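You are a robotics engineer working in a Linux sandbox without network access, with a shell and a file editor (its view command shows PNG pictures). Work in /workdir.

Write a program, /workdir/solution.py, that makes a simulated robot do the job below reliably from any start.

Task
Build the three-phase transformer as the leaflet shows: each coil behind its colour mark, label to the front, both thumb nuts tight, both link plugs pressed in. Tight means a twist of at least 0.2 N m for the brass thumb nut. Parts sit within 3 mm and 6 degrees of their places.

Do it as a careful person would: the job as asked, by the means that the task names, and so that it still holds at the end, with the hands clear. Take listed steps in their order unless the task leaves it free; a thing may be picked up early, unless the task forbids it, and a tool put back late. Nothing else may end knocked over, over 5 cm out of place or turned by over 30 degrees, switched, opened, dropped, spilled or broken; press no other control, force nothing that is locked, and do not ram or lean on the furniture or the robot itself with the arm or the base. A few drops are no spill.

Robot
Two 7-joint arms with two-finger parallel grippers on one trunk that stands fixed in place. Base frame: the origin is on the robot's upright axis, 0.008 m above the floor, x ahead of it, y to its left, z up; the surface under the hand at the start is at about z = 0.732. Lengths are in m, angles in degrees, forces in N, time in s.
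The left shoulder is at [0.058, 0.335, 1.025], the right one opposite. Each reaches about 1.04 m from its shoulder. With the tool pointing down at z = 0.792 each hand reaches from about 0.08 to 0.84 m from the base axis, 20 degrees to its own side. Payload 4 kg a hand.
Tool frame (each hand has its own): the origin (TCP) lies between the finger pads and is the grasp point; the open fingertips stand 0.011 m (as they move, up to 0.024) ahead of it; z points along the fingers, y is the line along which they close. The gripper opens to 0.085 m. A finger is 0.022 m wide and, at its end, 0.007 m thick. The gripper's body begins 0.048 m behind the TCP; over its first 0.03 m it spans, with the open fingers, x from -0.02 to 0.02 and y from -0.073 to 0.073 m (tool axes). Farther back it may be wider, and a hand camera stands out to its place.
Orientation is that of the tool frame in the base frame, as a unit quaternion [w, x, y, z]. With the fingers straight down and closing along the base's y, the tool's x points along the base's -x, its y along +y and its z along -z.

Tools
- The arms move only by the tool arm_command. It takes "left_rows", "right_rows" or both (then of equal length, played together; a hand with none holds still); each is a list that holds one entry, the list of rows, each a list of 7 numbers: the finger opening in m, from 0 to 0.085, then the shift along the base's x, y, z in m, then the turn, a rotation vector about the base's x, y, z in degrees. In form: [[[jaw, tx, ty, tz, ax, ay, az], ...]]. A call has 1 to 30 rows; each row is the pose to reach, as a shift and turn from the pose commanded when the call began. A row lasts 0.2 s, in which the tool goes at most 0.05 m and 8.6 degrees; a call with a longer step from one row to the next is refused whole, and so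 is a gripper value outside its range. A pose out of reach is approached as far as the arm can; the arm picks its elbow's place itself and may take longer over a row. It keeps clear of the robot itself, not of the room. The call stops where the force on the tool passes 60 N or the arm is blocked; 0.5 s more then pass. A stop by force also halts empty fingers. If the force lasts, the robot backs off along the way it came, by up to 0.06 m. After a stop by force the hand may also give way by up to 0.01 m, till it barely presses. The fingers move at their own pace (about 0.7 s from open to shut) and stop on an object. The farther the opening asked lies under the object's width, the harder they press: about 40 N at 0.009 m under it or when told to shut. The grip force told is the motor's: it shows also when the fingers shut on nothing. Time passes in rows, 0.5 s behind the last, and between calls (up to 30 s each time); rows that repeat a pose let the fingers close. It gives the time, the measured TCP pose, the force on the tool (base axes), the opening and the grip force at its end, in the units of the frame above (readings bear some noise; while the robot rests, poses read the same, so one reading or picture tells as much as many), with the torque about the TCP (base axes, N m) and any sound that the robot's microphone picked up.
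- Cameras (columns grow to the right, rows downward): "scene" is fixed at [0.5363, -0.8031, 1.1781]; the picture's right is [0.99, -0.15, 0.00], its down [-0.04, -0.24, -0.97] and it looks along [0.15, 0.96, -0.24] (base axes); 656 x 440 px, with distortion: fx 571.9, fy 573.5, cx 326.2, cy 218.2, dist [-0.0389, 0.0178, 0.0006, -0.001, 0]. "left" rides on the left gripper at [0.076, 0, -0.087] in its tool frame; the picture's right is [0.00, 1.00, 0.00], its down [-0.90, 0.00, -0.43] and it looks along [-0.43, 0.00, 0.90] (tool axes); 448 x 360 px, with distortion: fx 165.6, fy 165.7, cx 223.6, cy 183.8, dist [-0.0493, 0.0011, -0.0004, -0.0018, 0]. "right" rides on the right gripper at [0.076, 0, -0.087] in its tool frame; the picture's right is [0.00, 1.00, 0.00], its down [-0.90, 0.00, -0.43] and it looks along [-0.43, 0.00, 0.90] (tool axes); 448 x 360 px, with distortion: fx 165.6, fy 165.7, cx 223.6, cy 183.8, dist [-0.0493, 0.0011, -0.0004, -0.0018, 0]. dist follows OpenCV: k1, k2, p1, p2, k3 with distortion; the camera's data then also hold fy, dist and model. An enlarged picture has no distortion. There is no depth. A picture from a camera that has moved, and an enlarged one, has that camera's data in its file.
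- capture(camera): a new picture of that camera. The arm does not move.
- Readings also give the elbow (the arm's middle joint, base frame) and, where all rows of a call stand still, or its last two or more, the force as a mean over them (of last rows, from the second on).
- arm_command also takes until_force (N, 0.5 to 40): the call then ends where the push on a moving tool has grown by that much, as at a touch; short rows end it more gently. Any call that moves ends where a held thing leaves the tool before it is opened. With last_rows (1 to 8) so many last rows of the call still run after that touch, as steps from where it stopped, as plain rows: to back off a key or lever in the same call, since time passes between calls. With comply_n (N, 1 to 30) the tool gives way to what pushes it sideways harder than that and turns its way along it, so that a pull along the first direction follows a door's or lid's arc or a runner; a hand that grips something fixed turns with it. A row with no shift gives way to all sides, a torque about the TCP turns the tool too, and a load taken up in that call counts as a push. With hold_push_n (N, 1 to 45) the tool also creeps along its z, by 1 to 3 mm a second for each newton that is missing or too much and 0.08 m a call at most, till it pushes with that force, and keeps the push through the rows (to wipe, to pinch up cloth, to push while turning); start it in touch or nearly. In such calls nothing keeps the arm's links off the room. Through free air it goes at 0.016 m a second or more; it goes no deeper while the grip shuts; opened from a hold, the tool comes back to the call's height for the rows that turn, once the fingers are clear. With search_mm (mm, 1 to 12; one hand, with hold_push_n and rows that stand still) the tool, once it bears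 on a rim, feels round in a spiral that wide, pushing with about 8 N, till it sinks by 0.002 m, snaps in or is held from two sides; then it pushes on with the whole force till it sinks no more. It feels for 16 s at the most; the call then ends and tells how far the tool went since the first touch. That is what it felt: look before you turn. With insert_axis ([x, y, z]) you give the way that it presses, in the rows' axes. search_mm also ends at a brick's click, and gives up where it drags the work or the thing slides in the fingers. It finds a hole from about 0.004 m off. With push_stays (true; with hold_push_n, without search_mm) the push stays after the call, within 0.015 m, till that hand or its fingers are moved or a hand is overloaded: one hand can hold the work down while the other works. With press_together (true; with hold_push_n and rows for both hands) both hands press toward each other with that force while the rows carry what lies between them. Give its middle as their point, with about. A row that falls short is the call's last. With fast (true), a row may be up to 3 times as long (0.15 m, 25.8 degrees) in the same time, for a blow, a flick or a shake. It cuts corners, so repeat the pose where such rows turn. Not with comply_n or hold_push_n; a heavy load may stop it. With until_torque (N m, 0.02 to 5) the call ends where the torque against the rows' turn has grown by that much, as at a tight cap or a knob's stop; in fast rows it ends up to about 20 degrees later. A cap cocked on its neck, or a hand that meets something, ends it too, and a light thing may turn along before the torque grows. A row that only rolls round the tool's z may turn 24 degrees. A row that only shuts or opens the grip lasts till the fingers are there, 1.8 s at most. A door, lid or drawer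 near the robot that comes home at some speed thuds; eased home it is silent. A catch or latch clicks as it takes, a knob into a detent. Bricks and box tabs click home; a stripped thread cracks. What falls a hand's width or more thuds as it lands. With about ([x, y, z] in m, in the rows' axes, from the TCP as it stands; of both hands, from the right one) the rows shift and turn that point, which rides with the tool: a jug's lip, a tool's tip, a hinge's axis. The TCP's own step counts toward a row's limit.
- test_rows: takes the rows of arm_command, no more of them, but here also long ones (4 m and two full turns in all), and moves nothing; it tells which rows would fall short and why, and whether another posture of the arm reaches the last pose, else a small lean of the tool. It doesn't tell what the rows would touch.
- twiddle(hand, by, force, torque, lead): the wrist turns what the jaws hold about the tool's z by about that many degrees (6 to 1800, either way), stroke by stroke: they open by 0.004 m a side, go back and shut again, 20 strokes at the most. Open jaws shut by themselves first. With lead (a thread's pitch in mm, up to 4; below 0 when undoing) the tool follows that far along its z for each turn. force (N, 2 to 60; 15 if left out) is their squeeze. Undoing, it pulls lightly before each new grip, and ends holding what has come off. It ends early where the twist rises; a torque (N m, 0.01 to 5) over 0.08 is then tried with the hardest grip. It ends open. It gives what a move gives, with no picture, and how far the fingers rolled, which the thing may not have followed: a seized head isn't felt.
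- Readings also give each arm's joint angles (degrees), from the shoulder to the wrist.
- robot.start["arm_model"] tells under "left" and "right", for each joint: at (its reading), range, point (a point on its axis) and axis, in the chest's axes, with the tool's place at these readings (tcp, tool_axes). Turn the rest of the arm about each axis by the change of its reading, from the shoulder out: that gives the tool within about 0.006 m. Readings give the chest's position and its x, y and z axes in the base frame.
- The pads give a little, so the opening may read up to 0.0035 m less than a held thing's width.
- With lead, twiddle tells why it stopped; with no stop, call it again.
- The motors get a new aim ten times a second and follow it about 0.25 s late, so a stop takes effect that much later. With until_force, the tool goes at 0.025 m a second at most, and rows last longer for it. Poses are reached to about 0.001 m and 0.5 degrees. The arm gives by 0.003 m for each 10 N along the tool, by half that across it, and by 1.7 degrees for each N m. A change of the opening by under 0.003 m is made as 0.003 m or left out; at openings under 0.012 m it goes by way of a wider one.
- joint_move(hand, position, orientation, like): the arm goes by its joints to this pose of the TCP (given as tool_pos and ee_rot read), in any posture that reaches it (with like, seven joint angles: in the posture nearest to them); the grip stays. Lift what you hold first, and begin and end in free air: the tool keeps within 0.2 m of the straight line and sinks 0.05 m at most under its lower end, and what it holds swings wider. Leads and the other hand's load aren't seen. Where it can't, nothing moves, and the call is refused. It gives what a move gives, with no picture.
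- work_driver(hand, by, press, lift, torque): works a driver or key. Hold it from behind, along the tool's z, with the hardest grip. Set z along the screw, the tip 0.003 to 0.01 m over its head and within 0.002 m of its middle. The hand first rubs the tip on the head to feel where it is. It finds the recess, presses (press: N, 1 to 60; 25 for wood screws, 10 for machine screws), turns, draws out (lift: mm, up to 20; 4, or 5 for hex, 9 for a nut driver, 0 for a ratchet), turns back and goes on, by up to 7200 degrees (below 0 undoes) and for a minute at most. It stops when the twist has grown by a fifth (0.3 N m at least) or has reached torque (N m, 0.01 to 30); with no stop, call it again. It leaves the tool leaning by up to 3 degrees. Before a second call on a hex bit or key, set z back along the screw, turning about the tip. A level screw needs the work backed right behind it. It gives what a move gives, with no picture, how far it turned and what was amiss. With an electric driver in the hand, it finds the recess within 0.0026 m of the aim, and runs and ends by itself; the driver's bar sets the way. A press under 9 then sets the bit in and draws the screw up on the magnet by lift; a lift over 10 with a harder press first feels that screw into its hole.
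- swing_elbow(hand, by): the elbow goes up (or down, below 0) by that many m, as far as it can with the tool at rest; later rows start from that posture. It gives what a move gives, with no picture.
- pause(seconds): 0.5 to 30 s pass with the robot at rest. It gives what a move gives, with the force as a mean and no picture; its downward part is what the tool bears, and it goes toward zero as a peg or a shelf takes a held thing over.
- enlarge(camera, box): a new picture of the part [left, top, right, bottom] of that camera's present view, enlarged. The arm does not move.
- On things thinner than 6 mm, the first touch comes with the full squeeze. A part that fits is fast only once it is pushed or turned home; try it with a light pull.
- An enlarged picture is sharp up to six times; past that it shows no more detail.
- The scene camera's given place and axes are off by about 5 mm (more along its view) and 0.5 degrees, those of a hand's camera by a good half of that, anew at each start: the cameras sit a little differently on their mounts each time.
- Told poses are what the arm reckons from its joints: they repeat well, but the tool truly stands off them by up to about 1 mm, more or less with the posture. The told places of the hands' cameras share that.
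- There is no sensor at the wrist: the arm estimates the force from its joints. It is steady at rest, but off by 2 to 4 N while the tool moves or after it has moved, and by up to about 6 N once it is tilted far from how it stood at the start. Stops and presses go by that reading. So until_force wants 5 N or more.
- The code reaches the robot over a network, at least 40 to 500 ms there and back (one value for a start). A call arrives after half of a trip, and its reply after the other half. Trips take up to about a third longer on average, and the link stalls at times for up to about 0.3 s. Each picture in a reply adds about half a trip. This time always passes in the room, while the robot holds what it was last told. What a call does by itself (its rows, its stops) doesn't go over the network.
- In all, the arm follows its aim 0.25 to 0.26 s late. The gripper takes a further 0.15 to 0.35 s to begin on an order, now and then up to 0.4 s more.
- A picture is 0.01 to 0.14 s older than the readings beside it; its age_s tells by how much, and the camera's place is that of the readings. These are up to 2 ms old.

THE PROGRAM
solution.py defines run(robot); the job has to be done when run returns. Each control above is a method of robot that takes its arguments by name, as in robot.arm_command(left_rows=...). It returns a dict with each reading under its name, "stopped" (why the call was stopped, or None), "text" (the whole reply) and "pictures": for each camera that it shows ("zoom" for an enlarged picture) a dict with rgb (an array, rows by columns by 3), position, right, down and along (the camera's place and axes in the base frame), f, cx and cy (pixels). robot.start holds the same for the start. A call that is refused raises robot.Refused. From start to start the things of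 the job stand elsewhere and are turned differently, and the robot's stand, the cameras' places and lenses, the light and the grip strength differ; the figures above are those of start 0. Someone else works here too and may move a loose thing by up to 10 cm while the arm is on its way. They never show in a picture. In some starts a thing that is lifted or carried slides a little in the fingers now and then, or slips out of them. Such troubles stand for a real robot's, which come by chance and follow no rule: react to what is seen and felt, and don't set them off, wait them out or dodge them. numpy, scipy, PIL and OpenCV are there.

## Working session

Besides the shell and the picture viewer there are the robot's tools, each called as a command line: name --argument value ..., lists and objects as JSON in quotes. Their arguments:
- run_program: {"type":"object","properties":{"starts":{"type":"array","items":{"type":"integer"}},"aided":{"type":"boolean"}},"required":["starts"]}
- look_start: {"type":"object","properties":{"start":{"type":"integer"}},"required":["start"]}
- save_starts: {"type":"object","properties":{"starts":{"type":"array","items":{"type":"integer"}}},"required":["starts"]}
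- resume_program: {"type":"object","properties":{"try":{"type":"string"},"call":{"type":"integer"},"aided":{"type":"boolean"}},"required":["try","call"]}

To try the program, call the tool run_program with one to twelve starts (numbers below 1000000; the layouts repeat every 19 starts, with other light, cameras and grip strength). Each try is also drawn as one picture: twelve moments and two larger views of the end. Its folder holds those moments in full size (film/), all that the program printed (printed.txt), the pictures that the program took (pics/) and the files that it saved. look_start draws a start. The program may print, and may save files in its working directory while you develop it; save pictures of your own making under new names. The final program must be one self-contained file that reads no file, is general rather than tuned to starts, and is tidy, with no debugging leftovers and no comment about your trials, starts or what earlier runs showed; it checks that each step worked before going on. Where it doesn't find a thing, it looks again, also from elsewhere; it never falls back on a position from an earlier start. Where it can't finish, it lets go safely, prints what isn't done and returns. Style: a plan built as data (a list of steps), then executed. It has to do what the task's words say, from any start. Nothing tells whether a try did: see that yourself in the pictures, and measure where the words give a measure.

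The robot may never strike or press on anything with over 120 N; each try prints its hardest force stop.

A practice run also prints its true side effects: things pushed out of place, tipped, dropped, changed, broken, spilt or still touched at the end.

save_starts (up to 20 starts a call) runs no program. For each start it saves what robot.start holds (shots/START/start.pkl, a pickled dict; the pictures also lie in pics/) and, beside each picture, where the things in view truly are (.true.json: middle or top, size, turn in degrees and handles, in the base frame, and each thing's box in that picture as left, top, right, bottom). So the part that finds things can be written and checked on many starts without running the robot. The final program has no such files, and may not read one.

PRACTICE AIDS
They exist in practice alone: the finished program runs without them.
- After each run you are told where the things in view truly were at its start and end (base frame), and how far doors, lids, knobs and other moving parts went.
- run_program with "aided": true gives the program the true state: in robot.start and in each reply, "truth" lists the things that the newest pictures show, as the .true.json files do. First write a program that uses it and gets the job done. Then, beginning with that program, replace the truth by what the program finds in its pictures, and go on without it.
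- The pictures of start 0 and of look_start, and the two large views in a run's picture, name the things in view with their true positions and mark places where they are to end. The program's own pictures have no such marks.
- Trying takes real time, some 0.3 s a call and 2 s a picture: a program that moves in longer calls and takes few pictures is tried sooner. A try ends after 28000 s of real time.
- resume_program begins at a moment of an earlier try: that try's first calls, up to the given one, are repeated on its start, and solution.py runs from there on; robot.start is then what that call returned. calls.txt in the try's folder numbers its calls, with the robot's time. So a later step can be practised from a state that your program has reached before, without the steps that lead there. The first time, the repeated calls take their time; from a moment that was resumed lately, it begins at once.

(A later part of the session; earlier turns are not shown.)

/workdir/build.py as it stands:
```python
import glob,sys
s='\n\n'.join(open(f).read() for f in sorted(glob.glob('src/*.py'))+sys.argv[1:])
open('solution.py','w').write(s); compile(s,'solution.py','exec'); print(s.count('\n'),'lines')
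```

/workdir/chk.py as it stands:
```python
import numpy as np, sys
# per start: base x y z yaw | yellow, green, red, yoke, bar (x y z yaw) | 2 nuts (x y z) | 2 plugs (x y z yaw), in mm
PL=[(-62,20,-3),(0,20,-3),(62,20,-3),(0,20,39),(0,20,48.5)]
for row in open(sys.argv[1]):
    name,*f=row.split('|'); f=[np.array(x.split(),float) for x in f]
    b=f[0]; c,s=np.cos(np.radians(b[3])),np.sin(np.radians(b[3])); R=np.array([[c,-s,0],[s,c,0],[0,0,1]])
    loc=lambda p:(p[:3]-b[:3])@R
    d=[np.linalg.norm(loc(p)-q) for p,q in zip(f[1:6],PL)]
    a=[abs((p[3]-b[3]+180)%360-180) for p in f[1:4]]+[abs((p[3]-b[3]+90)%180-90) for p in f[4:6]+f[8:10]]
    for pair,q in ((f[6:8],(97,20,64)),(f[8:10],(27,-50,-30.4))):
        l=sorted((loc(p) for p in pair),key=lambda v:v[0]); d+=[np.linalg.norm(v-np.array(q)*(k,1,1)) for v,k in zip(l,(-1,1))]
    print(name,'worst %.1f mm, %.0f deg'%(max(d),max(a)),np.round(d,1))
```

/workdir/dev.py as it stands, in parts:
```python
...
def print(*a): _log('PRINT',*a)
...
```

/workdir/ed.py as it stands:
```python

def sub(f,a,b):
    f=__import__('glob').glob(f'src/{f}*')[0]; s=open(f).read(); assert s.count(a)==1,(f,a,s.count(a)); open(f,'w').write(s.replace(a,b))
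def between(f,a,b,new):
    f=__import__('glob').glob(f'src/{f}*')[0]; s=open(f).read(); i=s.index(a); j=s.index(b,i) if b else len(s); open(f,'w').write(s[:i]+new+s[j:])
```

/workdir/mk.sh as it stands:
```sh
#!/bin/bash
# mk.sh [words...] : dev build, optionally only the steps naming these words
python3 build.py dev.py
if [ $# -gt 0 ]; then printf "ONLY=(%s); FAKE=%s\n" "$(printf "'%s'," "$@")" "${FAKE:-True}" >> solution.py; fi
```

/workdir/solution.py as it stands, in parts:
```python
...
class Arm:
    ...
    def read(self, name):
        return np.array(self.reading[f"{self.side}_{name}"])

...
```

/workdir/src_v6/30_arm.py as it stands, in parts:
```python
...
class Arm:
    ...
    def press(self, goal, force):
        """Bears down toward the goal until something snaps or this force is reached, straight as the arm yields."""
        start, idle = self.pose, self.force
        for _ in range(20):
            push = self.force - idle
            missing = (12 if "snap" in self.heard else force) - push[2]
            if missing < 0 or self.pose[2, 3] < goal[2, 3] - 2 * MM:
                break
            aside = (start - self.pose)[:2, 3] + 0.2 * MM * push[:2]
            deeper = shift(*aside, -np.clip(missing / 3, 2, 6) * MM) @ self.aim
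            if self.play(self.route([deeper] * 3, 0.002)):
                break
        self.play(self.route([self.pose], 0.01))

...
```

run_program --starts '[3007,3008,3009,3010,3011,3012,3013,3014,3015,3016,3017,3018]'

```text
start 3007: the program ran to its end; ended at 1256 s after 437 calls; force stops 0; side effects: none; picture: runs/056_start3007/film.png
truly, at the start (base frame, m): yellow coil middle [0.648, 0.367, 0.772], turned -102.0 degrees; green coil middle [0.764, 0.365, 0.772], turned -118.0 degrees; red coil middle [0.421, 0.316, 0.772], turned -52.0 degrees; iron yoke middle [0.788, 0.461, 0.758], turned -152.0 degrees; clamp bar middle [0.712, 0.201, 0.753], turned -92.0 degrees; brass thumb nut middle [0.686, 0.057, 0.754], turned -96.0 degrees; link plug middle [0.529, -0.013, 0.772], turned -92.0 degrees; brass thumb nut middle [0.684, -0.012, 0.754], turned -98.0 degrees; link plug middle [0.606, -0.008, 0.758], turned 54.0 degrees; transformer base middle [0.587, 0.17, 0.813], turned -92.0 degrees; blue plug-in relay middle [0.51, -0.255, 0.766], turned -84.0 degrees; orange plug-in relay middle [0.582, -0.258, 0.766], turned -102.0 degrees; fuse cartridge middle [0.655, -0.261, 0.771], turned -92.0 degrees; orange plug-in relay middle [0.512, -0.191, 0.766], turned -98.0 degrees
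truly, at the end (base frame, m): yellow coil middle [0.61, 0.231, 0.81], turned -92.0 degrees; green coil middle [0.607, 0.169, 0.81], turned -92.0 degrees; red coil middle [0.605, 0.107, 0.81], turned -92.0 degrees; iron yoke middle [0.607, 0.169, 0.852], turned 87.0 degrees; clamp bar middle [0.607, 0.169, 0.861], turned -92.0 degrees; brass thumb nut middle [0.61, 0.266, 0.877], turned 70.0 degrees; link plug middle [0.538, 0.199, 0.782], turned 88.0 degrees; brass thumb nut middle [0.603, 0.073, 0.877], turned 84.0 degrees; link plug middle [0.536, 0.145, 0.783], turned 88.0 degrees; green practice plug middle [0.176, 0.651, 0.752], turned -2.0 degrees; blue plug-in relay middle [0.51, -0.255, 0.766], turned -84.0 degrees; orange plug-in relay middle [0.582, -0.258, 0.766], turned -102.0 degrees; orange plug-in relay middle [0.512, -0.191, 0.766], turned -98.0 degrees
The transformer is built.

start 3008: the program ran to its end; ended at 1318 s after 408 calls; force stops 0; side effects: none; picture: runs/056_start3008/film.png
truly, at the start (base frame, m): yellow coil middle [0.608, 0.406, 0.774], turned -88.0 degrees; green coil middle [0.748, 0.409, 0.774], turned -119.0 degrees; red coil middle [0.468, 0.422, 0.774], turned -86.0 degrees; iron yoke middle [0.387, 0.371, 0.76], turned 83.0 degrees; clamp bar middle [0.742, 0.209, 0.756], turned 63.0 degrees; brass thumb nut middle [0.64, 0.067, 0.756], turned -79.0 degrees; link plug middle [0.535, 0.027, 0.775], turned -88.0 degrees; brass thumb nut middle [0.622, -0.029, 0.756], turned -63.0 degrees; link plug middle [0.585, 0.028, 0.775], turned -88.0 degrees; transformer base middle [0.58, 0.213, 0.816], turned -88.0 degrees; blue plug-in relay middle [0.532, -0.217, 0.769], turned -80.0 degrees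; orange plug-in relay middle [0.604, -0.215, 0.769], turned -98.0 degrees; fuse cartridge middle [0.677, -0.212, 0.773], turned -88.0 degrees; orange plug-in relay middle [0.531, -0.153, 0.769], turned -94.0 degrees; burnt coil middle [0.602, -0.872, 0.765], turned -80.0 degrees; blue plug-in relay middle [0.603, -0.151, 0.769], turned -83.0 degrees
truly, at the end (base frame, m): yellow coil middle [0.598, 0.276, 0.812], turned -88.0 degrees; green coil middle [0.6, 0.214, 0.812], turned -88.0 degrees; red coil middle [0.602, 0.152, 0.812], turned -88.0 degrees; iron yoke middle [0.601, 0.214, 0.854], turned -89.0 degrees; clamp bar middle [0.601, 0.214, 0.864], turned -89.0 degrees; brass thumb nut middle [0.597, 0.31, 0.879], turned 164.0 degrees; link plug middle [0.531, 0.184, 0.785], turned 92.0 degrees; brass thumb nut middle [0.603, 0.117, 0.879], turned 41.0 degrees; link plug middle [0.529, 0.238, 0.785], turned -88.0 degrees; blue plug-in relay middle [0.532, -0.217, 0.769], turned -80.0 degrees
Could not put the green coil on its limb: the green coil has moved
The transformer is built.

start 3009: the program ran to its end; ended at 1275 s after 500 calls; force stops 0; side effects: none; picture: runs/056_start3009/film.png
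truly, at the start (base frame, m): yellow coil middle [0.587, 0.477, 0.775], turned -91.0 degrees; green coil middle [0.721, 0.458, 0.775], turned -67.0 degrees; red coil middle [0.432, 0.358, 0.775], turned -94.0 degrees; iron yoke middle [0.746, 0.562, 0.761], turned -168.0 degrees; clamp bar middle [0.707, 0.229, 0.757], turned 99.0 degrees; brass thumb nut middle [0.661, 0.105, 0.757], turned -104.0 degrees; link plug middle [0.532, 0.072, 0.776], turned -85.0 degrees; brass thumb nut middle [0.742, 0.088, 0.757], turned -97.0 degrees; link plug middle [0.611, 0.073, 0.76], turned 1.0 degrees; transformer base middle [0.566, 0.261, 0.817], turned -85.0 degrees
truly, at the end (base frame, m): yellow coil middle [0.581, 0.325, 0.813], turned -85.0 degrees; green coil middle [0.585, 0.263, 0.813], turned -85.0 degrees; red coil middle [0.591, 0.201, 0.813], turned -85.0 degrees; iron yoke middle [0.586, 0.263, 0.855], turned 95.0 degrees; clamp bar middle [0.586, 0.263, 0.865], turned 95.0 degrees; brass thumb nut middle [0.594, 0.166, 0.88], turned -66.0 degrees; link plug middle [0.513, 0.283, 0.786], turned 95.0 degrees; brass thumb nut middle [0.577, 0.359, 0.88], turned 138.0 degrees; link plug middle [0.518, 0.23, 0.786], turned 95.0 degrees; transformer base middle [0.566, 0.261, 0.817], turned -85.0 degrees
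The transformer is built.

start 3010: the program ran to its end; ended at 1108 s after 454 calls; force stops 0; side effects: none; picture: runs/056_start3010/film.png
truly, at the start (base frame, m): yellow coil middle [0.602, 0.557, 0.772], turned -79.0 degrees; green coil middle [0.744, 0.531, 0.772], turned -71.0 degrees; red coil middle [0.515, 0.518, 0.772], turned -102.0 degrees; iron yoke middle [0.443, 0.657, 0.758], turned 159.0 degrees; clamp bar middle [0.719, 0.365, 0.754], turned 93.0 degrees; brass thumb nut middle [0.741, 0.199, 0.754], turned -116.0 degrees; link plug middle [0.584, 0.144, 0.773], turned -80.0 degrees; brass thumb nut middle [0.815, 0.175, 0.754], turned -47.0 degrees; link plug middle [0.633, 0.153, 0.773], turned -80.0 degrees; green terminal block middle [0.594, 0.031, 0.761], turned -74.0 degrees; orange plug-in relay middle [0.606, -0.034, 0.767], turned -86.0 degrees; orange terminal block middle [0.665, 0.044, 0.761], turned -87.0 degrees; blue plug-in relay middle [0.617, -0.097, 0.767], turned -72.0 degrees; blue plug-in relay middle [0.677, -0.021, 0.767], turned -75.0 degrees; orange plug-in relay middle [0.688, -0.084, 0.767], turned -90.0 degrees; fuse cartridge middle [0.737, 0.054, 0.771], turned -80.0 degrees
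truly, at the end (base frame, m): yellow coil middle [0.611, 0.4, 0.81], turned -80.0 degrees; green coil middle [0.622, 0.338, 0.81], turned -80.0 degrees; red coil middle [0.633, 0.277, 0.81], turned -80.0 degrees; iron yoke middle [0.621, 0.338, 0.852], turned 100.0 degrees; clamp bar middle [0.621, 0.339, 0.862], turned 100.0 degrees; brass thumb nut middle [0.604, 0.434, 0.877], turned 22.0 degrees; link plug middle [0.547, 0.352, 0.783], turned 100.0 degrees; brass thumb nut middle [0.638, 0.243, 0.877], turned 138.0 degrees; link plug middle [0.557, 0.299, 0.783], turned 100.0 degrees; transformer base middle [0.601, 0.335, 0.814], turned -80.0 degrees
Could not put the green coil on its limb: the green coil isn't seen under the fingers
The transformer is built.

start 3011: the program ran to its end; ended at 1265 s after 442 calls; force stops 0; side effects: none; picture: runs/056_start3011/film.png
truly, at the start (base frame, m): yellow coil middle [0.594, 0.419, 0.76], turned -78.0 degrees; green coil middle [0.722, 0.356, 0.76], turned -85.0 degrees; red coil middle [0.465, 0.379, 0.76], turned 40.0 degrees; iron yoke middle [0.699, 0.5, 0.746], turned 13.0 degrees; clamp bar middle [0.693, 0.144, 0.741], turned -91.0 degrees; brass thumb nut middle [0.64, -0.001, 0.742], turned -99.0 degrees; link plug middle [0.523, 0.016, 0.76], turned -89.0 degrees; brass thumb nut middle [0.746, 0.027, 0.742], turned -107.0 degrees; link plug middle [0.573, 0.017, 0.76], turned -89.0 degrees; green terminal block middle [0.515, -0.097, 0.749], turned -83.0 degrees; orange plug-in relay middle [0.516, -0.163, 0.754], turned -95.0 degrees; blue plug-in relay middle [0.517, -0.227, 0.754], turned -81.0 degrees; orange terminal block middle [0.587, -0.096, 0.749],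 turned -96.0 degrees; blue plug-in relay middle [0.588, -0.162, 0.754], turned -84.0 degrees; transformer base middle [0.57, 0.202, 0.801], turned -89.0 degrees; orange plug-in relay middle [0.589, -0.226, 0.754], turned -99.0 degrees
truly, at the end (base frame, m): yellow coil middle [0.59, 0.264, 0.798], turned -89.0 degrees; green coil middle [0.591, 0.202, 0.798], turned -89.0 degrees; red coil middle [0.591, 0.14, 0.798], turned -89.0 degrees; iron yoke middle [0.591, 0.202, 0.84], turned -89.0 degrees; clamp bar middle [0.592, 0.202, 0.849], turned -89.0 degrees; brass thumb nut middle [0.589, 0.299, 0.865], turned 52.0 degrees; link plug middle [0.52, 0.228, 0.772], turned 91.0 degrees; brass thumb nut middle [0.592, 0.105, 0.865], turned 43.0 degrees; link plug middle [0.521, 0.174, 0.77], turned -89.0 degrees; blue plug-in relay middle [0.517, -0.227, 0.754], turned -81.0 degrees
Could not put the clamp bar over the yoke: a move ended early (stopped in row 5 (left hand): the held thing left the tool; the commanded pose is now the measured one)
The transformer is built.

start 3012: the program ran to its end; ended at 1211 s after 460 calls; force stops 0; side effects: none; picture: runs/056_start3012/film.png
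truly, at the start (base frame, m): yellow coil middle [0.76, 0.231, 0.767], turned -94.0 degrees; green coil middle [0.843, 0.172, 0.767], turned -106.0 degrees; red coil middle [0.522, 0.184, 0.767], turned -102.0 degrees; iron yoke middle [0.508, 0.043, 0.753], turned 113.0 degrees; clamp bar middle [0.834, 0.011, 0.749], turned -120.0 degrees; brass thumb nut middle [0.714, -0.1, 0.749], turned 178.0 degrees; link plug middle [0.589, -0.093, 0.768], turned -104.0 degrees; brass thumb nut middle [0.753, -0.148, 0.749], turned -76.0 degrees; link plug middle [0.672, -0.115, 0.75], turned -100.0 degrees; green terminal block middle [0.552, -0.2, 0.756], turned -98.0 degrees; orange plug-in relay middle [0.536, -0.264, 0.762], turned -110.0 degrees; transformer base middle [0.682, 0.075, 0.809], turned -104.0 degrees; orange terminal block middle [0.622, -0.218, 0.756], turned -111.0 degrees; blue plug-in relay middle [0.521, -0.327, 0.762], turned -96.0 degrees; blue plug-in relay middle [0.606, -0.282, 0.762], turned -99.0 degrees; orange plug-in relay middle [0.591, -0.344, 0.762], turned -114.0 degrees
truly, at the end (base frame, m): yellow coil middle [0.717, 0.13, 0.805], turned -104.0 degrees; green coil middle [0.701, 0.069, 0.805], turned -104.0 degrees; red coil middle [0.686, 0.009, 0.805], turned -104.0 degrees; iron yoke middle [0.701, 0.069, 0.847], turned 76.0 degrees; clamp bar middle [0.701, 0.07, 0.857], turned -104.0 degrees; brass thumb nut middle [0.678, -0.024, 0.872], turned -69.0 degrees; link plug middle [0.639, 0.112, 0.778], turned 76.0 degrees; brass thumb nut middle [0.724, 0.164, 0.872], turned 30.0 degrees; link plug middle [0.626, 0.06, 0.778], turned 76.0 degrees; green practice plug middle [0.376, 0.628, 0.747], turned -14.0 degrees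; blue plug-in relay middle [0.521, -0.327, 0.762], turned -96.0 degrees; orange plug-in relay middle [0.591, -0.344, 0.762], turned -114.0 degrees; orange plug-in relay middle [0.536, -0.264, 0.762], turned -110.0 degrees; blue plug-in relay middle [0.606, -0.282, 0.762], turned -99.0 degrees; fuse cartridge middle [0.662, -0.361, 0.766], turned -104.0 degrees
The transformer is built.

start 3013: the program ran to its end; ended at 1455 s after 584 calls; force stops 0; side effects: none; picture: runs/056_start3013/film.png
truly, at the start (base frame, m): yellow coil middle [0.56, 0.621, 0.764], turned -79.0 degrees; green coil middle [0.675, 0.613, 0.764], turned 135.0 degrees; red coil middle [0.374, 0.526, 0.764], turned -81.0 degrees; iron yoke middle [0.481, 0.761, 0.75], turned 158.0 degrees; clamp bar middle [0.723, 0.367, 0.745], turned -93.0 degrees; brass thumb nut middle [0.667, 0.257, 0.746], turned -171.0 degrees; link plug middle [0.587, 0.218, 0.752], turned -78.0 degrees; brass thumb nut middle [0.767, 0.223, 0.746], turned -48.0 degrees; link plug middle [0.611, 0.217, 0.764], turned -78.0 degrees; orange plug-in relay middle [0.589, 0.029, 0.758], turned -84.0 degrees; green terminal block middle [0.575, 0.094, 0.753], turned -72.0 degrees; blue plug-in relay middle [0.602, -0.034, 0.758], turned -70.0 degrees; transformer base middle [0.573, 0.398, 0.805], turned -78.0 degrees; blue plug-in relay middle [0.659, 0.044, 0.758], turned -73.0 degrees; orange terminal block middle [0.646, 0.108, 0.753], turned -85.0 degrees; orange plug-in relay middle [0.672, -0.019, 0.758], turned -88.0 degrees
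truly, at the end (base frame, m): yellow coil middle [0.581, 0.463, 0.802], turned -78.0 degrees; green coil middle [0.592, 0.402, 0.802], turned -78.0 degrees; red coil middle [0.605, 0.341, 0.802], turned -78.0 degrees; iron yoke middle [0.594, 0.401, 0.844], turned 102.0 degrees; clamp bar middle [0.593, 0.401, 0.853], turned 102.0 degrees; brass thumb nut middle [0.573, 0.497, 0.869], turned 81.0 degrees; link plug middle [0.53, 0.361, 0.775], turned 102.0 degrees; brass thumb nut middle [0.613, 0.307, 0.869], turned 145.0 degrees; link plug middle [0.519, 0.414, 0.774], turned -78.0 degrees; transformer base middle [0.573, 0.398, 0.805], turned -78.0 degrees
Could not press the right link plug in: a move ended early (stopped in row 8 (left hand): the held thing left the tool; the commanded pose is now the measured one)
Could not press the right link plug in: a move ended early (stopped in row 8 (left hand): the held thing left the tool; the commanded pose is now the measured one)
The transformer is built.

start 3014: the program ran to its end; ended at 1100 s after 394 calls; force stops 0; side effects: none; picture: runs/056_start3014/film.png
truly, at the start (base frame, m): yellow coil middle [0.631, 0.465, 0.775], turned -72.0 degrees; green coil middle [0.769, 0.428, 0.775], turned -27.0 degrees; red coil middle [0.513, 0.473, 0.775], turned -71.0 degrees; iron yoke middle [0.605, 0.586, 0.761], turned -146.0 degrees; clamp bar middle [0.819, 0.225, 0.756], turned -63.0 degrees; brass thumb nut middle [0.701, 0.106, 0.757], turned -86.0 degrees; link plug middle [0.6, 0.112, 0.775], turned -83.0 degrees; brass thumb nut middle [0.765, 0.075, 0.757], turned 153.0 degrees; link plug middle [0.649, 0.118, 0.775], turned -83.0 degrees; green terminal block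 middle [0.603, -0.001, 0.764], turned -77.0 degrees; orange plug-in relay middle [0.611, -0.067, 0.769], turned -89.0 degrees; blue plug-in relay middle [0.618, -0.13, 0.769], turned -75.0 degrees; orange terminal block middle [0.675, 0.007, 0.764], turned -90.0 degrees; blue plug-in relay middle [0.682, -0.058, 0.769], turned -78.0 degrees; orange plug-in relay middle [0.69, -0.122, 0.769], turned -93.0 degrees
truly, at the end (base frame, m): yellow coil middle [0.64, 0.366, 0.813], turned -83.0 degrees; green coil middle [0.648, 0.304, 0.813], turned -83.0 degrees; red coil middle [0.654, 0.242, 0.813], turned -83.0 degrees; iron yoke middle [0.648, 0.304, 0.855], turned 97.0 degrees; clamp bar middle [0.648, 0.305, 0.864], turned -83.0 degrees; brass thumb nut middle [0.636, 0.4, 0.88], turned 54.0 degrees; link plug middle [0.575, 0.322, 0.786], turned 97.0 degrees; brass thumb nut middle [0.659, 0.208, 0.88], turned 10.0 degrees; link plug middle [0.58, 0.269, 0.786], turned -83.0 degrees; green practice plug middle [0.147, 0.713, 0.755], turned 7.0 degrees; transformer base middle [0.628, 0.302, 0.816], turned -83.0 degrees
The transformer is built.

start 3015: the program ran to its end; ended at 1193 s after 406 calls; force stops 0; side effects: none; picture: runs/056_start3015/film.png
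truly, at the start (base frame, m): yellow coil middle [0.587, 0.461, 0.763], turned -79.0 degrees; green coil middle [0.726, 0.49, 0.763], turned -77.0 degrees; red coil middle [0.508, 0.463, 0.763], turned -93.0 degrees; iron yoke middle [0.389, 0.419, 0.749], turned -38.0 degrees; clamp bar middle [0.726, 0.332, 0.745], turned -63.0 degrees; brass thumb nut middle [0.758, 0.108, 0.745], turned -107.0 degrees; link plug middle [0.551, 0.06, 0.764], turned -85.0 degrees; brass thumb nut middle [0.678, 0.01, 0.745], turned -81.0 degrees; link plug middle [0.601, 0.064, 0.764], turned -85.0 degrees; green terminal block middle [0.551, -0.054, 0.752], turned -79.0 degrees; orange plug-in relay middle [0.557, -0.119, 0.758], turned -91.0 degrees; transformer base middle [0.584, 0.249, 0.805], turned -85.0 degrees; orange terminal block middle [0.623, -0.047, 0.752], turned -92.0 degrees; blue plug-in relay middle [0.563, -0.183, 0.758], turned -77.0 degrees; blue plug-in relay middle [0.629, -0.113, 0.758], turned -80.0 degrees; fuse cartridge middle [0.696, -0.042, 0.762], turned -85.0 degrees
truly, at the end (base frame, m): yellow coil middle [0.598, 0.312, 0.801], turned -85.0 degrees; green coil middle [0.604, 0.25, 0.801], turned -85.0 degrees; red coil middle [0.61, 0.188, 0.801], turned -85.0 degrees; iron yoke middle [0.604, 0.25, 0.843], turned -85.0 degrees; clamp bar middle [0.604, 0.25, 0.853], turned -85.0 degrees; brass thumb nut middle [0.595, 0.347, 0.868], turned 145.0 degrees; link plug middle [0.531, 0.271, 0.774], turned 95.0 degrees; brass thumb nut middle [0.613, 0.154, 0.868], turned 70.0 degrees; link plug middle [0.536, 0.217, 0.774], turned -85.0 degrees; transformer base middle [0.584, 0.249, 0.805], turned -85.0 degrees
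Could not put the yellow coil on its limb: the yellow coil isn't seen under the fingers
The transformer is built.

start 3016: the program ran to its end; ended at 1212 s after 465 calls; force stops 0; side effects: none; picture: runs/056_start3016/film.png
truly, at the start (base frame, m): yellow coil middle [0.671, 0.582, 0.763], turned -75.0 degrees; green coil middle [0.745, 0.603, 0.763], turned -158.0 degrees; red coil middle [0.548, 0.532, 0.763], turned 12.0 degrees; iron yoke middle [0.671, 0.754, 0.749], turned -31.0 degrees; clamp bar middle [0.833, 0.459, 0.744], turned 109.0 degrees; brass thumb nut middle [0.81, 0.302, 0.745], turned -132.0 degrees; link plug middle [0.682, 0.175, 0.751], turned 69.0 degrees; brass thumb nut middle [0.825, 0.19, 0.745], turned -71.0 degrees; link plug middle [0.715, 0.199, 0.763], turned -80.0 degrees; green terminal block middle [0.675, 0.078, 0.752], turned -74.0 degrees; orange plug-in relay middle [0.686, 0.013, 0.757], turned -86.0 degrees; blue plug-in relay middle [0.696, -0.05, 0.757], turned -72.0 degrees; transformer base middle [0.685, 0.382, 0.804], turned -80.0 degrees; orange terminal block middle [0.746, 0.09, 0.752], turned -87.0 degrees
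truly, at the end (base frame, m): yellow coil middle [0.694, 0.446, 0.801], turned -80.0 degrees; green coil middle [0.705, 0.385, 0.801], turned -80.0 degrees; red coil middle [0.715, 0.324, 0.801], turned -80.0 degrees; iron yoke middle [0.704, 0.385, 0.843], turned -81.0 degrees; clamp bar middle [0.705, 0.385, 0.852], turned 99.0 degrees; brass thumb nut middle [0.688, 0.481, 0.868], turned 25.0 degrees; link plug middle [0.64, 0.347, 0.774], turned 99.0 degrees; brass thumb nut middle [0.72, 0.289, 0.868], turned 147.0 degrees; link plug middle [0.631, 0.4, 0.774], turned 99.0 degrees; green practice plug middle [0.185, 0.769, 0.743], turned 10.0 degrees
Could not put the red coil on its limb: the red coil isn't seen under the fingers
The transformer is built.

start 3017: the program ran to its end; ended at 1188 s after 404 calls; force stops 0; side effects: none; picture: runs/056_start3017/film.png
truly, at the start (base frame, m): yellow coil middle [0.642, 0.484, 0.775], turned -72.0 degrees; green coil middle [0.782, 0.437, 0.775], turned -77.0 degrees; red coil middle [0.546, 0.469, 0.775], turned -20.0 degrees; iron yoke middle [0.443, 0.37, 0.761], turned 65.0 degrees; clamp bar middle [0.768, 0.227, 0.756], turned 85.0 degrees; brass thumb nut middle [0.674, 0.04, 0.757], turned 133.0 degrees; link plug middle [0.471, 0.104, 0.755], turned 26.0 degrees; brass thumb nut middle [0.757, 0.072, 0.757], turned -89.0 degrees; link plug middle [0.615, 0.063, 0.775], turned -89.0 degrees; green terminal block middle [0.556, -0.051, 0.764], turned -83.0 degrees; orange plug-in relay middle [0.557, -0.117, 0.769], turned -95.0 degrees; blue plug-in relay middle [0.558, -0.181, 0.769], turned -81.0 degrees; orange terminal block middle [0.628, -0.05, 0.764], turned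 -96.0 degrees; blue plug-in relay middle [0.629, -0.116, 0.769], turned -84.0 degrees; orange plug-in relay middle [0.629, -0.18, 0.769], turned -99.0 degrees; transformer base middle [0.613, 0.248, 0.816], turned -89.0 degrees
truly, at the end (base frame, m): yellow coil middle [0.633, 0.309, 0.813], turned -90.0 degrees; green coil middle [0.634, 0.248, 0.813], turned -89.0 degrees; red coil middle [0.635, 0.186, 0.813], turned -89.0 degrees; iron yoke middle [0.634, 0.247, 0.855], turned -90.0 degrees; clamp bar middle [0.634, 0.248, 0.864], turned 90.0 degrees; brass thumb nut middle [0.634, 0.151, 0.879], turned -78.0 degrees; link plug middle [0.564, 0.221, 0.785], turned 91.0 degrees; brass thumb nut middle [0.632, 0.345, 0.88], turned 57.0 degrees; link plug middle [0.563, 0.274, 0.785], turned -89.0 degrees
The transformer is built.

start 3018: the program ran to its end; ended at 1036 s after 390 calls; force stops 0; side effects: none; picture: runs/056_start3018/film.png
truly, at the start (base frame, m): yellow coil middle [0.673, 0.573, 0.756], turned 2.0 degrees; green coil middle [0.818, 0.593, 0.756], turned -37.0 degrees; red coil middle [0.484, 0.414, 0.756], turned -101.0 degrees; iron yoke middle [0.54, 0.606, 0.742], turned -167.0 degrees; clamp bar middle [0.825, 0.422, 0.738], turned 73.0 degrees; brass thumb nut middle [0.769, 0.163, 0.738], turned -93.0 degrees; link plug middle [0.662, 0.161, 0.757], turned -79.0 degrees; brass thumb nut middle [0.856, 0.207, 0.738], turned -136.0 degrees; link plug middle [0.711, 0.17, 0.757], turned -79.0 degrees; green practice plug middle [0.17, 0.729, 0.736], turned 11.0 degrees; transformer base middle [0.677, 0.352, 0.798], turned -79.0 degrees
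truly, at the end (base frame, m): yellow coil middle [0.686, 0.416, 0.794], turned -79.0 degrees; green coil middle [0.697, 0.356, 0.794], turned -80.0 degrees; red coil middle [0.709, 0.295, 0.794], turned -79.0 degrees; iron yoke middle [0.698, 0.356, 0.836], turned 101.0 degrees; clamp bar middle [0.697, 0.355, 0.846], turned -79.0 degrees; brass thumb nut middle [0.715, 0.26, 0.861], turned 90.0 degrees; link plug middle [0.623, 0.369, 0.767], turned 101.0 degrees; brass thumb nut middle [0.679, 0.451, 0.861], turned 0.0 degrees; link plug middle [0.633, 0.316, 0.767], turned -79.0 degrees; green practice plug middle [0.17, 0.729, 0.736], turned 11.0 degrees
The transformer is built.
```

```bash
cd /workdir && cat > tmp/e056.txt <<'E'
3007|587 170 813 -92|610 231 810 -92|607 169 810 -92|605 107 810 -92|607 169 852 87|607 169 861 -92|610 266 877|603 73 877|538 199 782 88|536 145 783 88
3008|580 213 816 -88|598 276 812 -88|600 214 812 -88|602 152 812 -88|601 214 854 -89|601 214 864 -89|597 310 879|603 117 879|531 184 785 92|529 238 785 -88
3009|566 261 817 -85|581 325 813 -85|585 263 813 -85|591 201 813 -85|586 263 855 95|586 263 865 95|594 166 880|577 359 880|513 283 786 95|518 230 786 95
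3010|601 335 814 -80|611 400 810 -80|622 338 810 -80|633 277 810 -80|621 338 852 100|621 339 862 100|604 434 877|638 243 877|547 352 783 100|557 299 783 100
3011|570 202 801 -89|590 264 798 -89|591 202 798 -89|591 140 798 -89|591 202 840 -89|592 202 849 -89|589 299 865|592 105 865|520 228 772 91|521 174 770 -89
3012|682 75 809 -104|717 130 805 -104|701 69 805 -104|686 9 805 -104|701 69 847 76|701 70 857 -104|678 -24 872|724 164 872|639 112 778 76|626 60 778 76
3013|573 398 805 -78|581 463 802 -78|592 402 802 -78|605 341 802 -78|594 401 844 102|593 401 853 102|573 497 869|613 307 869|530 361 775 102|519 414 774 -78
3014|628 302 816 -83|640 366 813 -83|648 304 813 -83|654 242 813 -83|648 304 855 97|648 305 864 -83|636 400 880|659 208 880|575 322 786 97|580 269 786 -83
3015|584 249 805 -85|598 312 801 -85|604 250 801 -85|610 188 801 -85|604 250 843 -85|604 250 853 -85|595 347 868|613 154 868|531 271 774 95|536 217 774 -85
3016|685 382 804 -80|694 446 801 -80|705 385 801 -80|715 324 801 -80|704 385 843 -81|705 385 852 99|688 481 868|720 289 868|640 347 774 99|631 400 774 99
3017|613 248 816 -89|633 309 813 -90|634 248 813 -89|635 186 813 -89|634 247 855 -90|634 248 864 90|634 151 879|632 345 880|564 221 785 91|563 274 785 -89
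3018|677 352 798 -79|686 416 794 -79|697 356 794 -80|709 295 794 -79|698 356 836 101|697 355 846 -79|715 260 861|679 451 861|623 369 767 101|633 316 767 -79
E
python3 chk.py tmp/e056.txt | cut -c1-28 | tr '\n' ';'; echo; tail -75 runs/056_start3011/calls.txt | awk '{printf "%s:%s:%s ",$1,int($2),substr($4,1,1)}'; FAKE=False ./mk.sh plug
```

```text
3007 worst 0.9 mm, 1 deg [0.;3008 worst 1.5 mm, 1 deg [1.;3009 worst 1.4 mm, 0 deg [1.;3010 worst 1.9 mm, 0 deg [1.;3011 worst 2.1 mm, 0 deg [1.;3012 worst 1.8 mm, 0 deg [1.;3013 worst 1.8 mm, 0 deg [1.;3014 worst 1.7 mm, 0 deg [0.;3015 worst 1.6 mm, 0 deg [1.;3016 worst 1.8 mm, 1 deg [0.;3017 worst 1.7 mm, 1 deg [1.;3018 worst 1.7 mm, 1 deg [1.;
368:1085:a 369:1086:e 370:1086:t 371:1089:a 372:1089:e 373:1091:t 374:1094:a 375:1094:e 376:1094:t 377:1097:a 378:1097:e 379:1121:t 380:1124:a 381:1125:e 382:1127:a 383:1131:a 384:1133:a 385:1135:a 386:1135:t 387:1141:a 388:1143:a 389:1144:e 390:1144:e 391:1145:e 392:1148:a 393:1148:e 394:1149:e 395:1150:e 396:1152:a 397:1154:a 398:1156:a 399:1158:a 400:1159:a 401:1160:a 402:1162:a 403:1162:e 404:1164:t 405:1169:a 406:1170:a 407:1170:e 408:1171:t 409:1173:a 410:1173:e 411:1193:t 412:1198:a 413:1200:a 414:1201:e 415:1203:a 416:1207:a 417:1208:a 418:1211:a 419:1211:t 420:1215:a 421:1216:e 422:1216:e 423:1217:e 424:1220:a 425:1220:e 426:1221:e 427:1222:e 428:1224:a 429:1225:a 430:1243:a 431:1244:a 432:1246:a 433:1248:a 434:1250:a 435:1251:a 436:1254:a 437:1255:a 438:1256:e 439:1258:a 440:1260:a 441:1260:t 442:1264:a 2201 lines
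```

run_program --starts '[3011]' --aided true

```text
start 3011: the program ran to its end; ended at 211 s after 115 calls; force stops 0; side effects: none; picture: runs/057_start3011/film.png
truly, at the start (base frame, m): yellow coil middle [0.594, 0.419, 0.76], turned -78.0 degrees; green coil middle [0.722, 0.356, 0.76], turned -85.0 degrees; red coil middle [0.465, 0.379, 0.76], turned 40.0 degrees; iron yoke middle [0.699, 0.5, 0.746], turned 13.0 degrees; clamp bar middle [0.693, 0.144, 0.741], turned -91.0 degrees; brass thumb nut middle [0.64, -0.001, 0.742], turned -99.0 degrees; link plug middle [0.523, 0.016, 0.76], turned -89.0 degrees; brass thumb nut middle [0.746, 0.027, 0.742], turned -107.0 degrees; link plug middle [0.573, 0.017, 0.76], turned -89.0 degrees; green terminal block middle [0.515, -0.097, 0.749], turned -83.0 degrees; orange plug-in relay middle [0.516, -0.163, 0.754], turned -95.0 degrees; blue plug-in relay middle [0.517, -0.227, 0.754], turned -81.0 degrees; orange terminal block middle [0.587, -0.096, 0.749], turned -96.0 degrees; blue plug-in relay middle [0.588, -0.162, 0.754], turned -84.0 degrees; transformer base middle [0.57, 0.202, 0.801], turned -89.0 degrees; orange plug-in relay middle [0.589, -0.226, 0.754], turned -99.0 degrees
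truly, at the end (base frame, m): yellow coil middle [0.594, 0.419, 0.76], turned -78.0 degrees; green coil middle [0.722, 0.356, 0.76], turned -85.0 degrees; red coil middle [0.465, 0.379, 0.76], turned 40.0 degrees; iron yoke middle [0.699, 0.5, 0.746], turned 13.0 degrees; clamp bar middle [0.693, 0.144, 0.741], turned -91.0 degrees; brass thumb nut middle [0.64, -0.001, 0.742], turned -99.0 degrees; link plug middle [0.521, 0.174, 0.77], turned 91.0 degrees; brass thumb nut middle [0.746, 0.027, 0.742], turned -107.0 degrees; link plug middle [0.52, 0.228, 0.77], turned 91.0 degrees; blue plug-in relay middle [0.517, -0.227, 0.754], turned -81.0 degrees
[115 p34 t211] PRINT The transformer is built. | setbacks 0 real 172
```

```bash
cd /workdir && grep -E "PRESS|sink .* gap|sits" runs/057_start3011/log.txt | cut -c1-170; echo; grep -h "PRESS" runs/05[045]_*/log.txt runs/043_*/log.txt | grep -o '[-0-9]*([0-9.,]*)>[-0-9.]*\*' | sed 's/(.*)>/ /; s/\*//' | sort -k2 -n | tail -8 | tr '\n' ';'
```

```text
[69 p23 t122] sink 7 gap 9.0 [ 0.  -0.6 -1.4]
[71 p23 t134] sink 15 gap 5.6 [-1.7  0.9 -0.1]
[75 p23 t141] PRESS grip 12(3,0.0)>5.6 22(4,0.4)>4.9 25(3,0.1)>-0.2* 3(2,0.1)>-0.2
[78 p24 t145] sits True [ 0.3 -0.   0.1  0.2 -0.   0.1]
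[104 p33 t192] sink 7 gap 5.2 [-0.1  0.1 -1.5]
[108 p33 t199] PRESS grip 11(3,0.1)>5.2 16(3,0.1)>1.9 24(6,0.1)>0.3* -1(1,0.2)>0.3
[111 p34 t202] sits True [ 0.1  0.1  0.4  0.2  0.1 -0.1]

27 0.5;22 0.6;24 0.6;25 0.6;26 0.6;26 0.7;15 1.1;12 1.3;
```

```bash
cd /workdir && python3 - <<'E'
from ed import *
sub('30','''        """Bears down toward the goal until something snaps or this force is reached, straight as the arm yields."""''','''        """Bears down toward the goal with this force, or till a little past a snap, straight as the arm yields."""''')
sub('30','''            missing = (12 if "snap" in self.heard else force) - push[2]
''','''            if "snap" in self.heard:
                force = min(force, max(push[2], 15) + 6)
            missing = force - push[2]
''')
E
FAKE=False ./mk.sh plug
```

```text
2203 lines
```

run_program --starts '[3011,2010,2008,3016]' --aided true

```text
start 3011: the program ran to its end; ended at 234 s after 119 calls; force stops 0; side effects: none; picture: runs/058_start3011/film.png
truly, at the start (base frame, m): yellow coil middle [0.594, 0.419, 0.76], turned -78.0 degrees; green coil middle [0.722, 0.356, 0.76], turned -85.0 degrees; red coil middle [0.465, 0.379, 0.76], turned 40.0 degrees; iron yoke middle [0.699, 0.5, 0.746], turned 13.0 degrees; clamp bar middle [0.693, 0.144, 0.741], turned -91.0 degrees; brass thumb nut middle [0.64, -0.001, 0.742], turned -99.0 degrees; link plug middle [0.523, 0.016, 0.76], turned -89.0 degrees; brass thumb nut middle [0.746, 0.027, 0.742], turned -107.0 degrees; link plug middle [0.573, 0.017, 0.76], turned -89.0 degrees; green terminal block middle [0.515, -0.097, 0.749], turned -83.0 degrees; orange plug-in relay middle [0.516, -0.163, 0.754], turned -95.0 degrees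; blue plug-in relay middle [0.517, -0.227, 0.754], turned -81.0 degrees; orange terminal block middle [0.587, -0.096, 0.749], turned -96.0 degrees; blue plug-in relay middle [0.588, -0.162, 0.754], turned -84.0 degrees; transformer base middle [0.57, 0.202, 0.801], turned -89.0 degrees; orange plug-in relay middle [0.589, -0.226, 0.754], turned -99.0 degrees
truly, at the end (base frame, m): yellow coil middle [0.594, 0.419, 0.76], turned -78.0 degrees; green coil middle [0.722, 0.356, 0.76], turned -85.0 degrees; red coil middle [0.465, 0.379, 0.76], turned 40.0 degrees; iron yoke middle [0.699, 0.5, 0.746], turned 13.0 degrees; clamp bar middle [0.693, 0.144, 0.741], turned -91.0 degrees; brass thumb nut middle [0.64, -0.001, 0.742], turned -99.0 degrees; link plug middle [0.521, 0.174, 0.77], turned 91.0 degrees; brass thumb nut middle [0.746, 0.027, 0.742], turned -107.0 degrees; link plug middle [0.52, 0.228, 0.77], turned 91.0 degrees; blue plug-in relay middle [0.517, -0.227, 0.754], turned -81.0 degrees
[119 p34 t234] PRINT The transformer is built. | setbacks 0 real 232

start 2010: the program ran to its end; ended at 261 s after 135 calls; force stops 0; side effects: none; picture: runs/058_start2010/film.png
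truly, at the start (base frame, m): yellow coil middle [0.642, 0.484, 0.771], turned -72.0 degrees; green coil middle [0.782, 0.437, 0.771], turned -77.0 degrees; red coil middle [0.546, 0.469, 0.771], turned -20.0 degrees; iron yoke middle [0.443, 0.37, 0.757], turned 65.0 degrees; clamp bar middle [0.768, 0.227, 0.753], turned 85.0 degrees; brass thumb nut middle [0.674, 0.04, 0.753], turned 133.0 degrees; link plug middle [0.471, 0.104, 0.752], turned 26.0 degrees; brass thumb nut middle [0.757, 0.072, 0.753], turned -89.0 degrees; link plug middle [0.615, 0.063, 0.772], turned -89.0 degrees; green terminal block middle [0.556, -0.051, 0.76], turned -83.0 degrees; orange plug-in relay middle [0.557, -0.117, 0.766], turned -95.0 degrees; blue plug-in relay middle [0.558, -0.181, 0.766], turned -81.0 degrees; transformer base middle [0.613, 0.248, 0.813], turned -89.0 degrees; orange terminal block middle [0.628, -0.05, 0.76], turned -96.0 degrees; blue plug-in relay middle [0.629, -0.116, 0.766], turned -84.0 degrees; orange plug-in relay middle [0.629, -0.18, 0.766], turned -99.0 degrees
truly, at the end (base frame, m): yellow coil middle [0.642, 0.484, 0.771], turned -72.0 degrees; green coil middle [0.782, 0.437, 0.771], turned -77.0 degrees; red coil middle [0.546, 0.469, 0.771], turned -20.0 degrees; iron yoke middle [0.443, 0.37, 0.757], turned 65.0 degrees; clamp bar middle [0.768, 0.227, 0.753], turned 85.0 degrees; brass thumb nut middle [0.674, 0.04, 0.753], turned 133.0 degrees; link plug middle [0.564, 0.22, 0.782], turned 90.0 degrees; brass thumb nut middle [0.757, 0.072, 0.753], turned -89.0 degrees; link plug middle [0.563, 0.274, 0.782], turned 91.0 degrees; green practice plug middle [0.18, 0.708, 0.752], turned 1.0 degrees
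[135 p38 t261] PRINT The transformer is built. | setbacks 0 real 251

start 2008: the program ran to its end; ended at 218 s after 119 calls; force stops 0; side effects: none; picture: runs/058_start2008/film.png
truly, at the start (base frame, m): yellow coil middle [0.587, 0.461, 0.771], turned -79.0 degrees; green coil middle [0.726, 0.49, 0.771], turned -77.0 degrees; red coil middle [0.508, 0.463, 0.771], turned -93.0 degrees; iron yoke middle [0.389, 0.419, 0.757], turned -38.0 degrees; clamp bar middle [0.726, 0.332, 0.752], turned -63.0 degrees; brass thumb nut middle [0.758, 0.108, 0.753], turned -107.0 degrees; link plug middle [0.551, 0.06, 0.771], turned -85.0 degrees; brass thumb nut middle [0.678, 0.01, 0.753], turned -81.0 degrees; link plug middle [0.601, 0.064, 0.771], turned -85.0 degrees; blue plug-in relay middle [0.563, -0.183, 0.765], turned -77.0 degrees; transformer base middle [0.584, 0.249, 0.812], turned -85.0 degrees; orange plug-in relay middle [0.635, -0.177, 0.765], turned -95.0 degrees; orange plug-in relay middle [0.557, -0.119, 0.765], turned -91.0 degrees; fuse cartridge middle [0.707, -0.17, 0.77], turned -85.0 degrees
truly, at the end (base frame, m): yellow coil middle [0.587, 0.461, 0.771], turned -79.0 degrees; green coil middle [0.726, 0.49, 0.771], turned -77.0 degrees; red coil middle [0.508, 0.463, 0.771], turned -93.0 degrees; iron yoke middle [0.389, 0.419, 0.757], turned -38.0 degrees; clamp bar middle [0.726, 0.332, 0.752], turned -63.0 degrees; brass thumb nut middle [0.758, 0.108, 0.753], turned -107.0 degrees; link plug middle [0.532, 0.271, 0.782], turned 95.0 degrees; brass thumb nut middle [0.678, 0.01, 0.753], turned -81.0 degrees; link plug middle [0.536, 0.217, 0.782], turned 95.0 degrees; transformer base middle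 [0.584, 0.249, 0.812], turned -85.0 degrees
[119 p34 t218] PRINT The transformer is built. | setbacks 0 real 218

start 3016: the program ran to its end; ended at 315 s after 158 calls; force stops 0; side effects: none; picture: runs/058_start3016/film.png
truly, at the start (base frame, m): yellow coil middle [0.671, 0.582, 0.763], turned -75.0 degrees; green coil middle [0.745, 0.603, 0.763], turned -158.0 degrees; red coil middle [0.548, 0.532, 0.763], turned 12.0 degrees; iron yoke middle [0.671, 0.754, 0.749], turned -31.0 degrees; clamp bar middle [0.833, 0.459, 0.744], turned 109.0 degrees; brass thumb nut middle [0.81, 0.302, 0.745], turned -132.0 degrees; link plug middle [0.682, 0.175, 0.751], turned 69.0 degrees; brass thumb nut middle [0.825, 0.19, 0.745], turned -71.0 degrees; link plug middle [0.715, 0.199, 0.763], turned -80.0 degrees; green terminal block middle [0.675, 0.078, 0.752], turned -74.0 degrees; orange plug-in relay middle [0.686, 0.013, 0.757], turned -86.0 degrees; blue plug-in relay middle [0.696, -0.05, 0.757], turned -72.0 degrees; transformer base middle [0.685, 0.382, 0.804], turned -80.0 degrees; orange terminal block middle [0.746, 0.09, 0.752], turned -87.0 degrees
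truly, at the end (base frame, m): yellow coil middle [0.671, 0.582, 0.763], turned -75.0 degrees; green coil middle [0.745, 0.603, 0.763], turned -158.0 degrees; red coil middle [0.548, 0.532, 0.763], turned 12.0 degrees; iron yoke middle [0.671, 0.754, 0.749], turned -31.0 degrees; clamp bar middle [0.833, 0.459, 0.744], turned 109.0 degrees; brass thumb nut middle [0.81, 0.302, 0.745], turned -132.0 degrees; link plug middle [0.64, 0.346, 0.774], turned 100.0 degrees; brass thumb nut middle [0.825, 0.19, 0.745], turned -71.0 degrees; link plug middle [0.631, 0.4, 0.774], turned 100.0 degrees; green practice plug middle [0.185, 0.769, 0.743], turned 10.0 degrees
[158 p43 t315] PRINT The transformer is built. | setbacks 0 real 306
```

```bash
cd /workdir && grep -h -E "PRESS|sits|Could not" runs/058_*/log.txt | cut -d']' -f2- | cut -c1-170
```

```text
 PRESS grip 11(1,0.2)>4.9 21(4,0.0)>4.3 25(3,0.2)>0.1* 29(4,0.3)>0.1 32(2,0.2)>0.1 -0(2,0.2)>0.1
 sits True [ 0.  -0.1  0.8  0.3  0.1  0.1]
 PRESS grip 11(3,0.0)>6.2 19(6,0.4)>4.5 21(4,0.4)>0.4* 25(5,0.5)>0.4 28(4,0.5)>0.4 -1(1,0.5)>0.4
 sits True [ 0.4 -0.3  0.7 -0.2 -0.1 -0.1]
 PRESS grip 12(5,0.2)>5.6 22(7,0.1)>5.2 30(6,0.3)>4.5 32(4,0.4)>-0.2* 36(5,0.4)>-0.2 40(5,0.4)>-0.3 2(2,0.4)>-0.3
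 sits True [ 0.2 -0.1  0.3 -0.1 -0.1 -0. ]
 PRESS grip 12(5,0.3)>6.7 21(9,0.6)>5.2 28(9,0.8)>3.6 30(8,0.9)>-0.3* 34(7,0.9)>-0.5 37(8,0.9)>-0.6 2(1,1.0)>-0.6
 sits True [  0.2  -0.4   0.6  -1.   -1.2 179.1]
 PRESS grip 13(5,0.2)>5.5 24(6,0.1)>4.8 23(4,0.2)>0.3* 28(5,0.2)>0.3 31(4,0.2)>0.3 0(3,0.2)>0.3
 sits True [ 0.2 -0.1  0.5 -0.2 -0.  -0.1]
 PRESS grip 14(4,0.1)>6.4 20(6,0.4)>4.9 24(6,0.2)>0.6* 29(6,0.3)>0.6 30(5,0.3)>0.5 -1(1,0.4)>0.6
 sits True [ 0.2 -0.4  0.8  0.   0.3 -0. ]
 PRESS grip 10(2,0.2)>5.5 19(6,0.1)>5.3 20(2,0.2)>0.6* 23(2,0.2)>0.6 26(3,0.2)>0.6 -1(4,0.2)>0.6
 sits True [  -0.3   -0.3    1.1   -0.1    1.2 -179.9]
 PRESS grip 9(2,0.1)>3.6 19(6,0.3)>3.4 28(9,0.7)>3.0 31(10,1.0)>-1.5* 33(11,1.1)>-1.5 35(8,1.2)>-1.7 38(10,1.2)>-1.8 -0(1,1.1)>-1.6
 sits True [  0.8  -0.4   0.4  -0.1   0.6 179.9]
```

```bash
cd /workdir && python3 build.py && wc -l solution.py && awk 'length>120' solution.py | wc -l; grep -c -E "truth|_log|open\(" solution.py; python3 -c "import ast;ast.parse(open('solution.py').read());print('ok')"; diff solution.py final_v6.py; cat chk.py; head -3 tmp/e056.txt
```

```text
2095 lines
2095 solution.py
0
0
ok
527c527
<         """Bears down toward the goal with this force, or till a little past a snap, straight as the arm yields."""
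---
>         """Bears down toward the goal until something snaps or this force is reached, straight as the arm yields."""
531,533c531
<             if "snap" in self.heard:
<                 force = min(force, max(push[2], 15) + 6)
<             missing = force - push[2]
---
>             missing = (12 if "snap" in self.heard else force) - push[2]
import numpy as np, sys
# per start: base x y z yaw | yellow, green, red, yoke, bar (x y z yaw) | 2 nuts (x y z) | 2 plugs (x y z yaw), in mm
PL=[(-62,20,-3),(0,20,-3),(62,20,-3),(0,20,39),(0,20,48.5)]
for row in open(sys.argv[1]):
    name,*f=row.split('|'); f=[np.array(x.split(),float) for x in f]
    b=f[0]; c,s=np.cos(np.radians(b[3])),np.sin(np.radians(b[3])); R=np.array([[c,-s,0],[s,c,0],[0,0,1]])
    loc=lambda p:(p[:3]-b[:3])@R
    d=[np.linalg.norm(loc(p)-q) for p,q in zip(f[1:6],PL)]
    a=[abs((p[3]-b[3]+180)%360-180) for p in f[1:4]]+[abs((p[3]-b[3]+90)%180-90) for p in f[4:6]+f[8:10]]
    for pair,q in ((f[6:8],(97,20,64)),(f[8:10],(27,-50,-30.4))):
        l=sorted((loc(p) for p in pair),key=lambda v:v[0]); d+=[np.linalg.norm(v-np.array(q)*(k,1,1)) for v,k in zip(l,(-1,1))]
    print(name,'worst %.1f mm, %.0f deg'%(max(d),max(a)),np.round(d,1))
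3007|587 170 813 -92|610 231 810 -92|607 169 810 -92|605 107 810 -92|607 169 852 87|607 169 861 -92|610 266 877|603 73 877|538 199 782 88|536 145 783 88
3008|580 213 816 -88|598 276 812 -88|600 214 812 -88|602 152 812 -88|601 214 854 -89|601 214 864 -89|597 310 879|603 117 879|531 184 785 92|529 238 785 -88
3009|566 261 817 -85|581 325 813 -85|585 263 813 -85|591 201 813 -85|586 263 855 95|586 263 865 95|594 166 880|577 359 880|513 283 786 95|518 230 786 95
```

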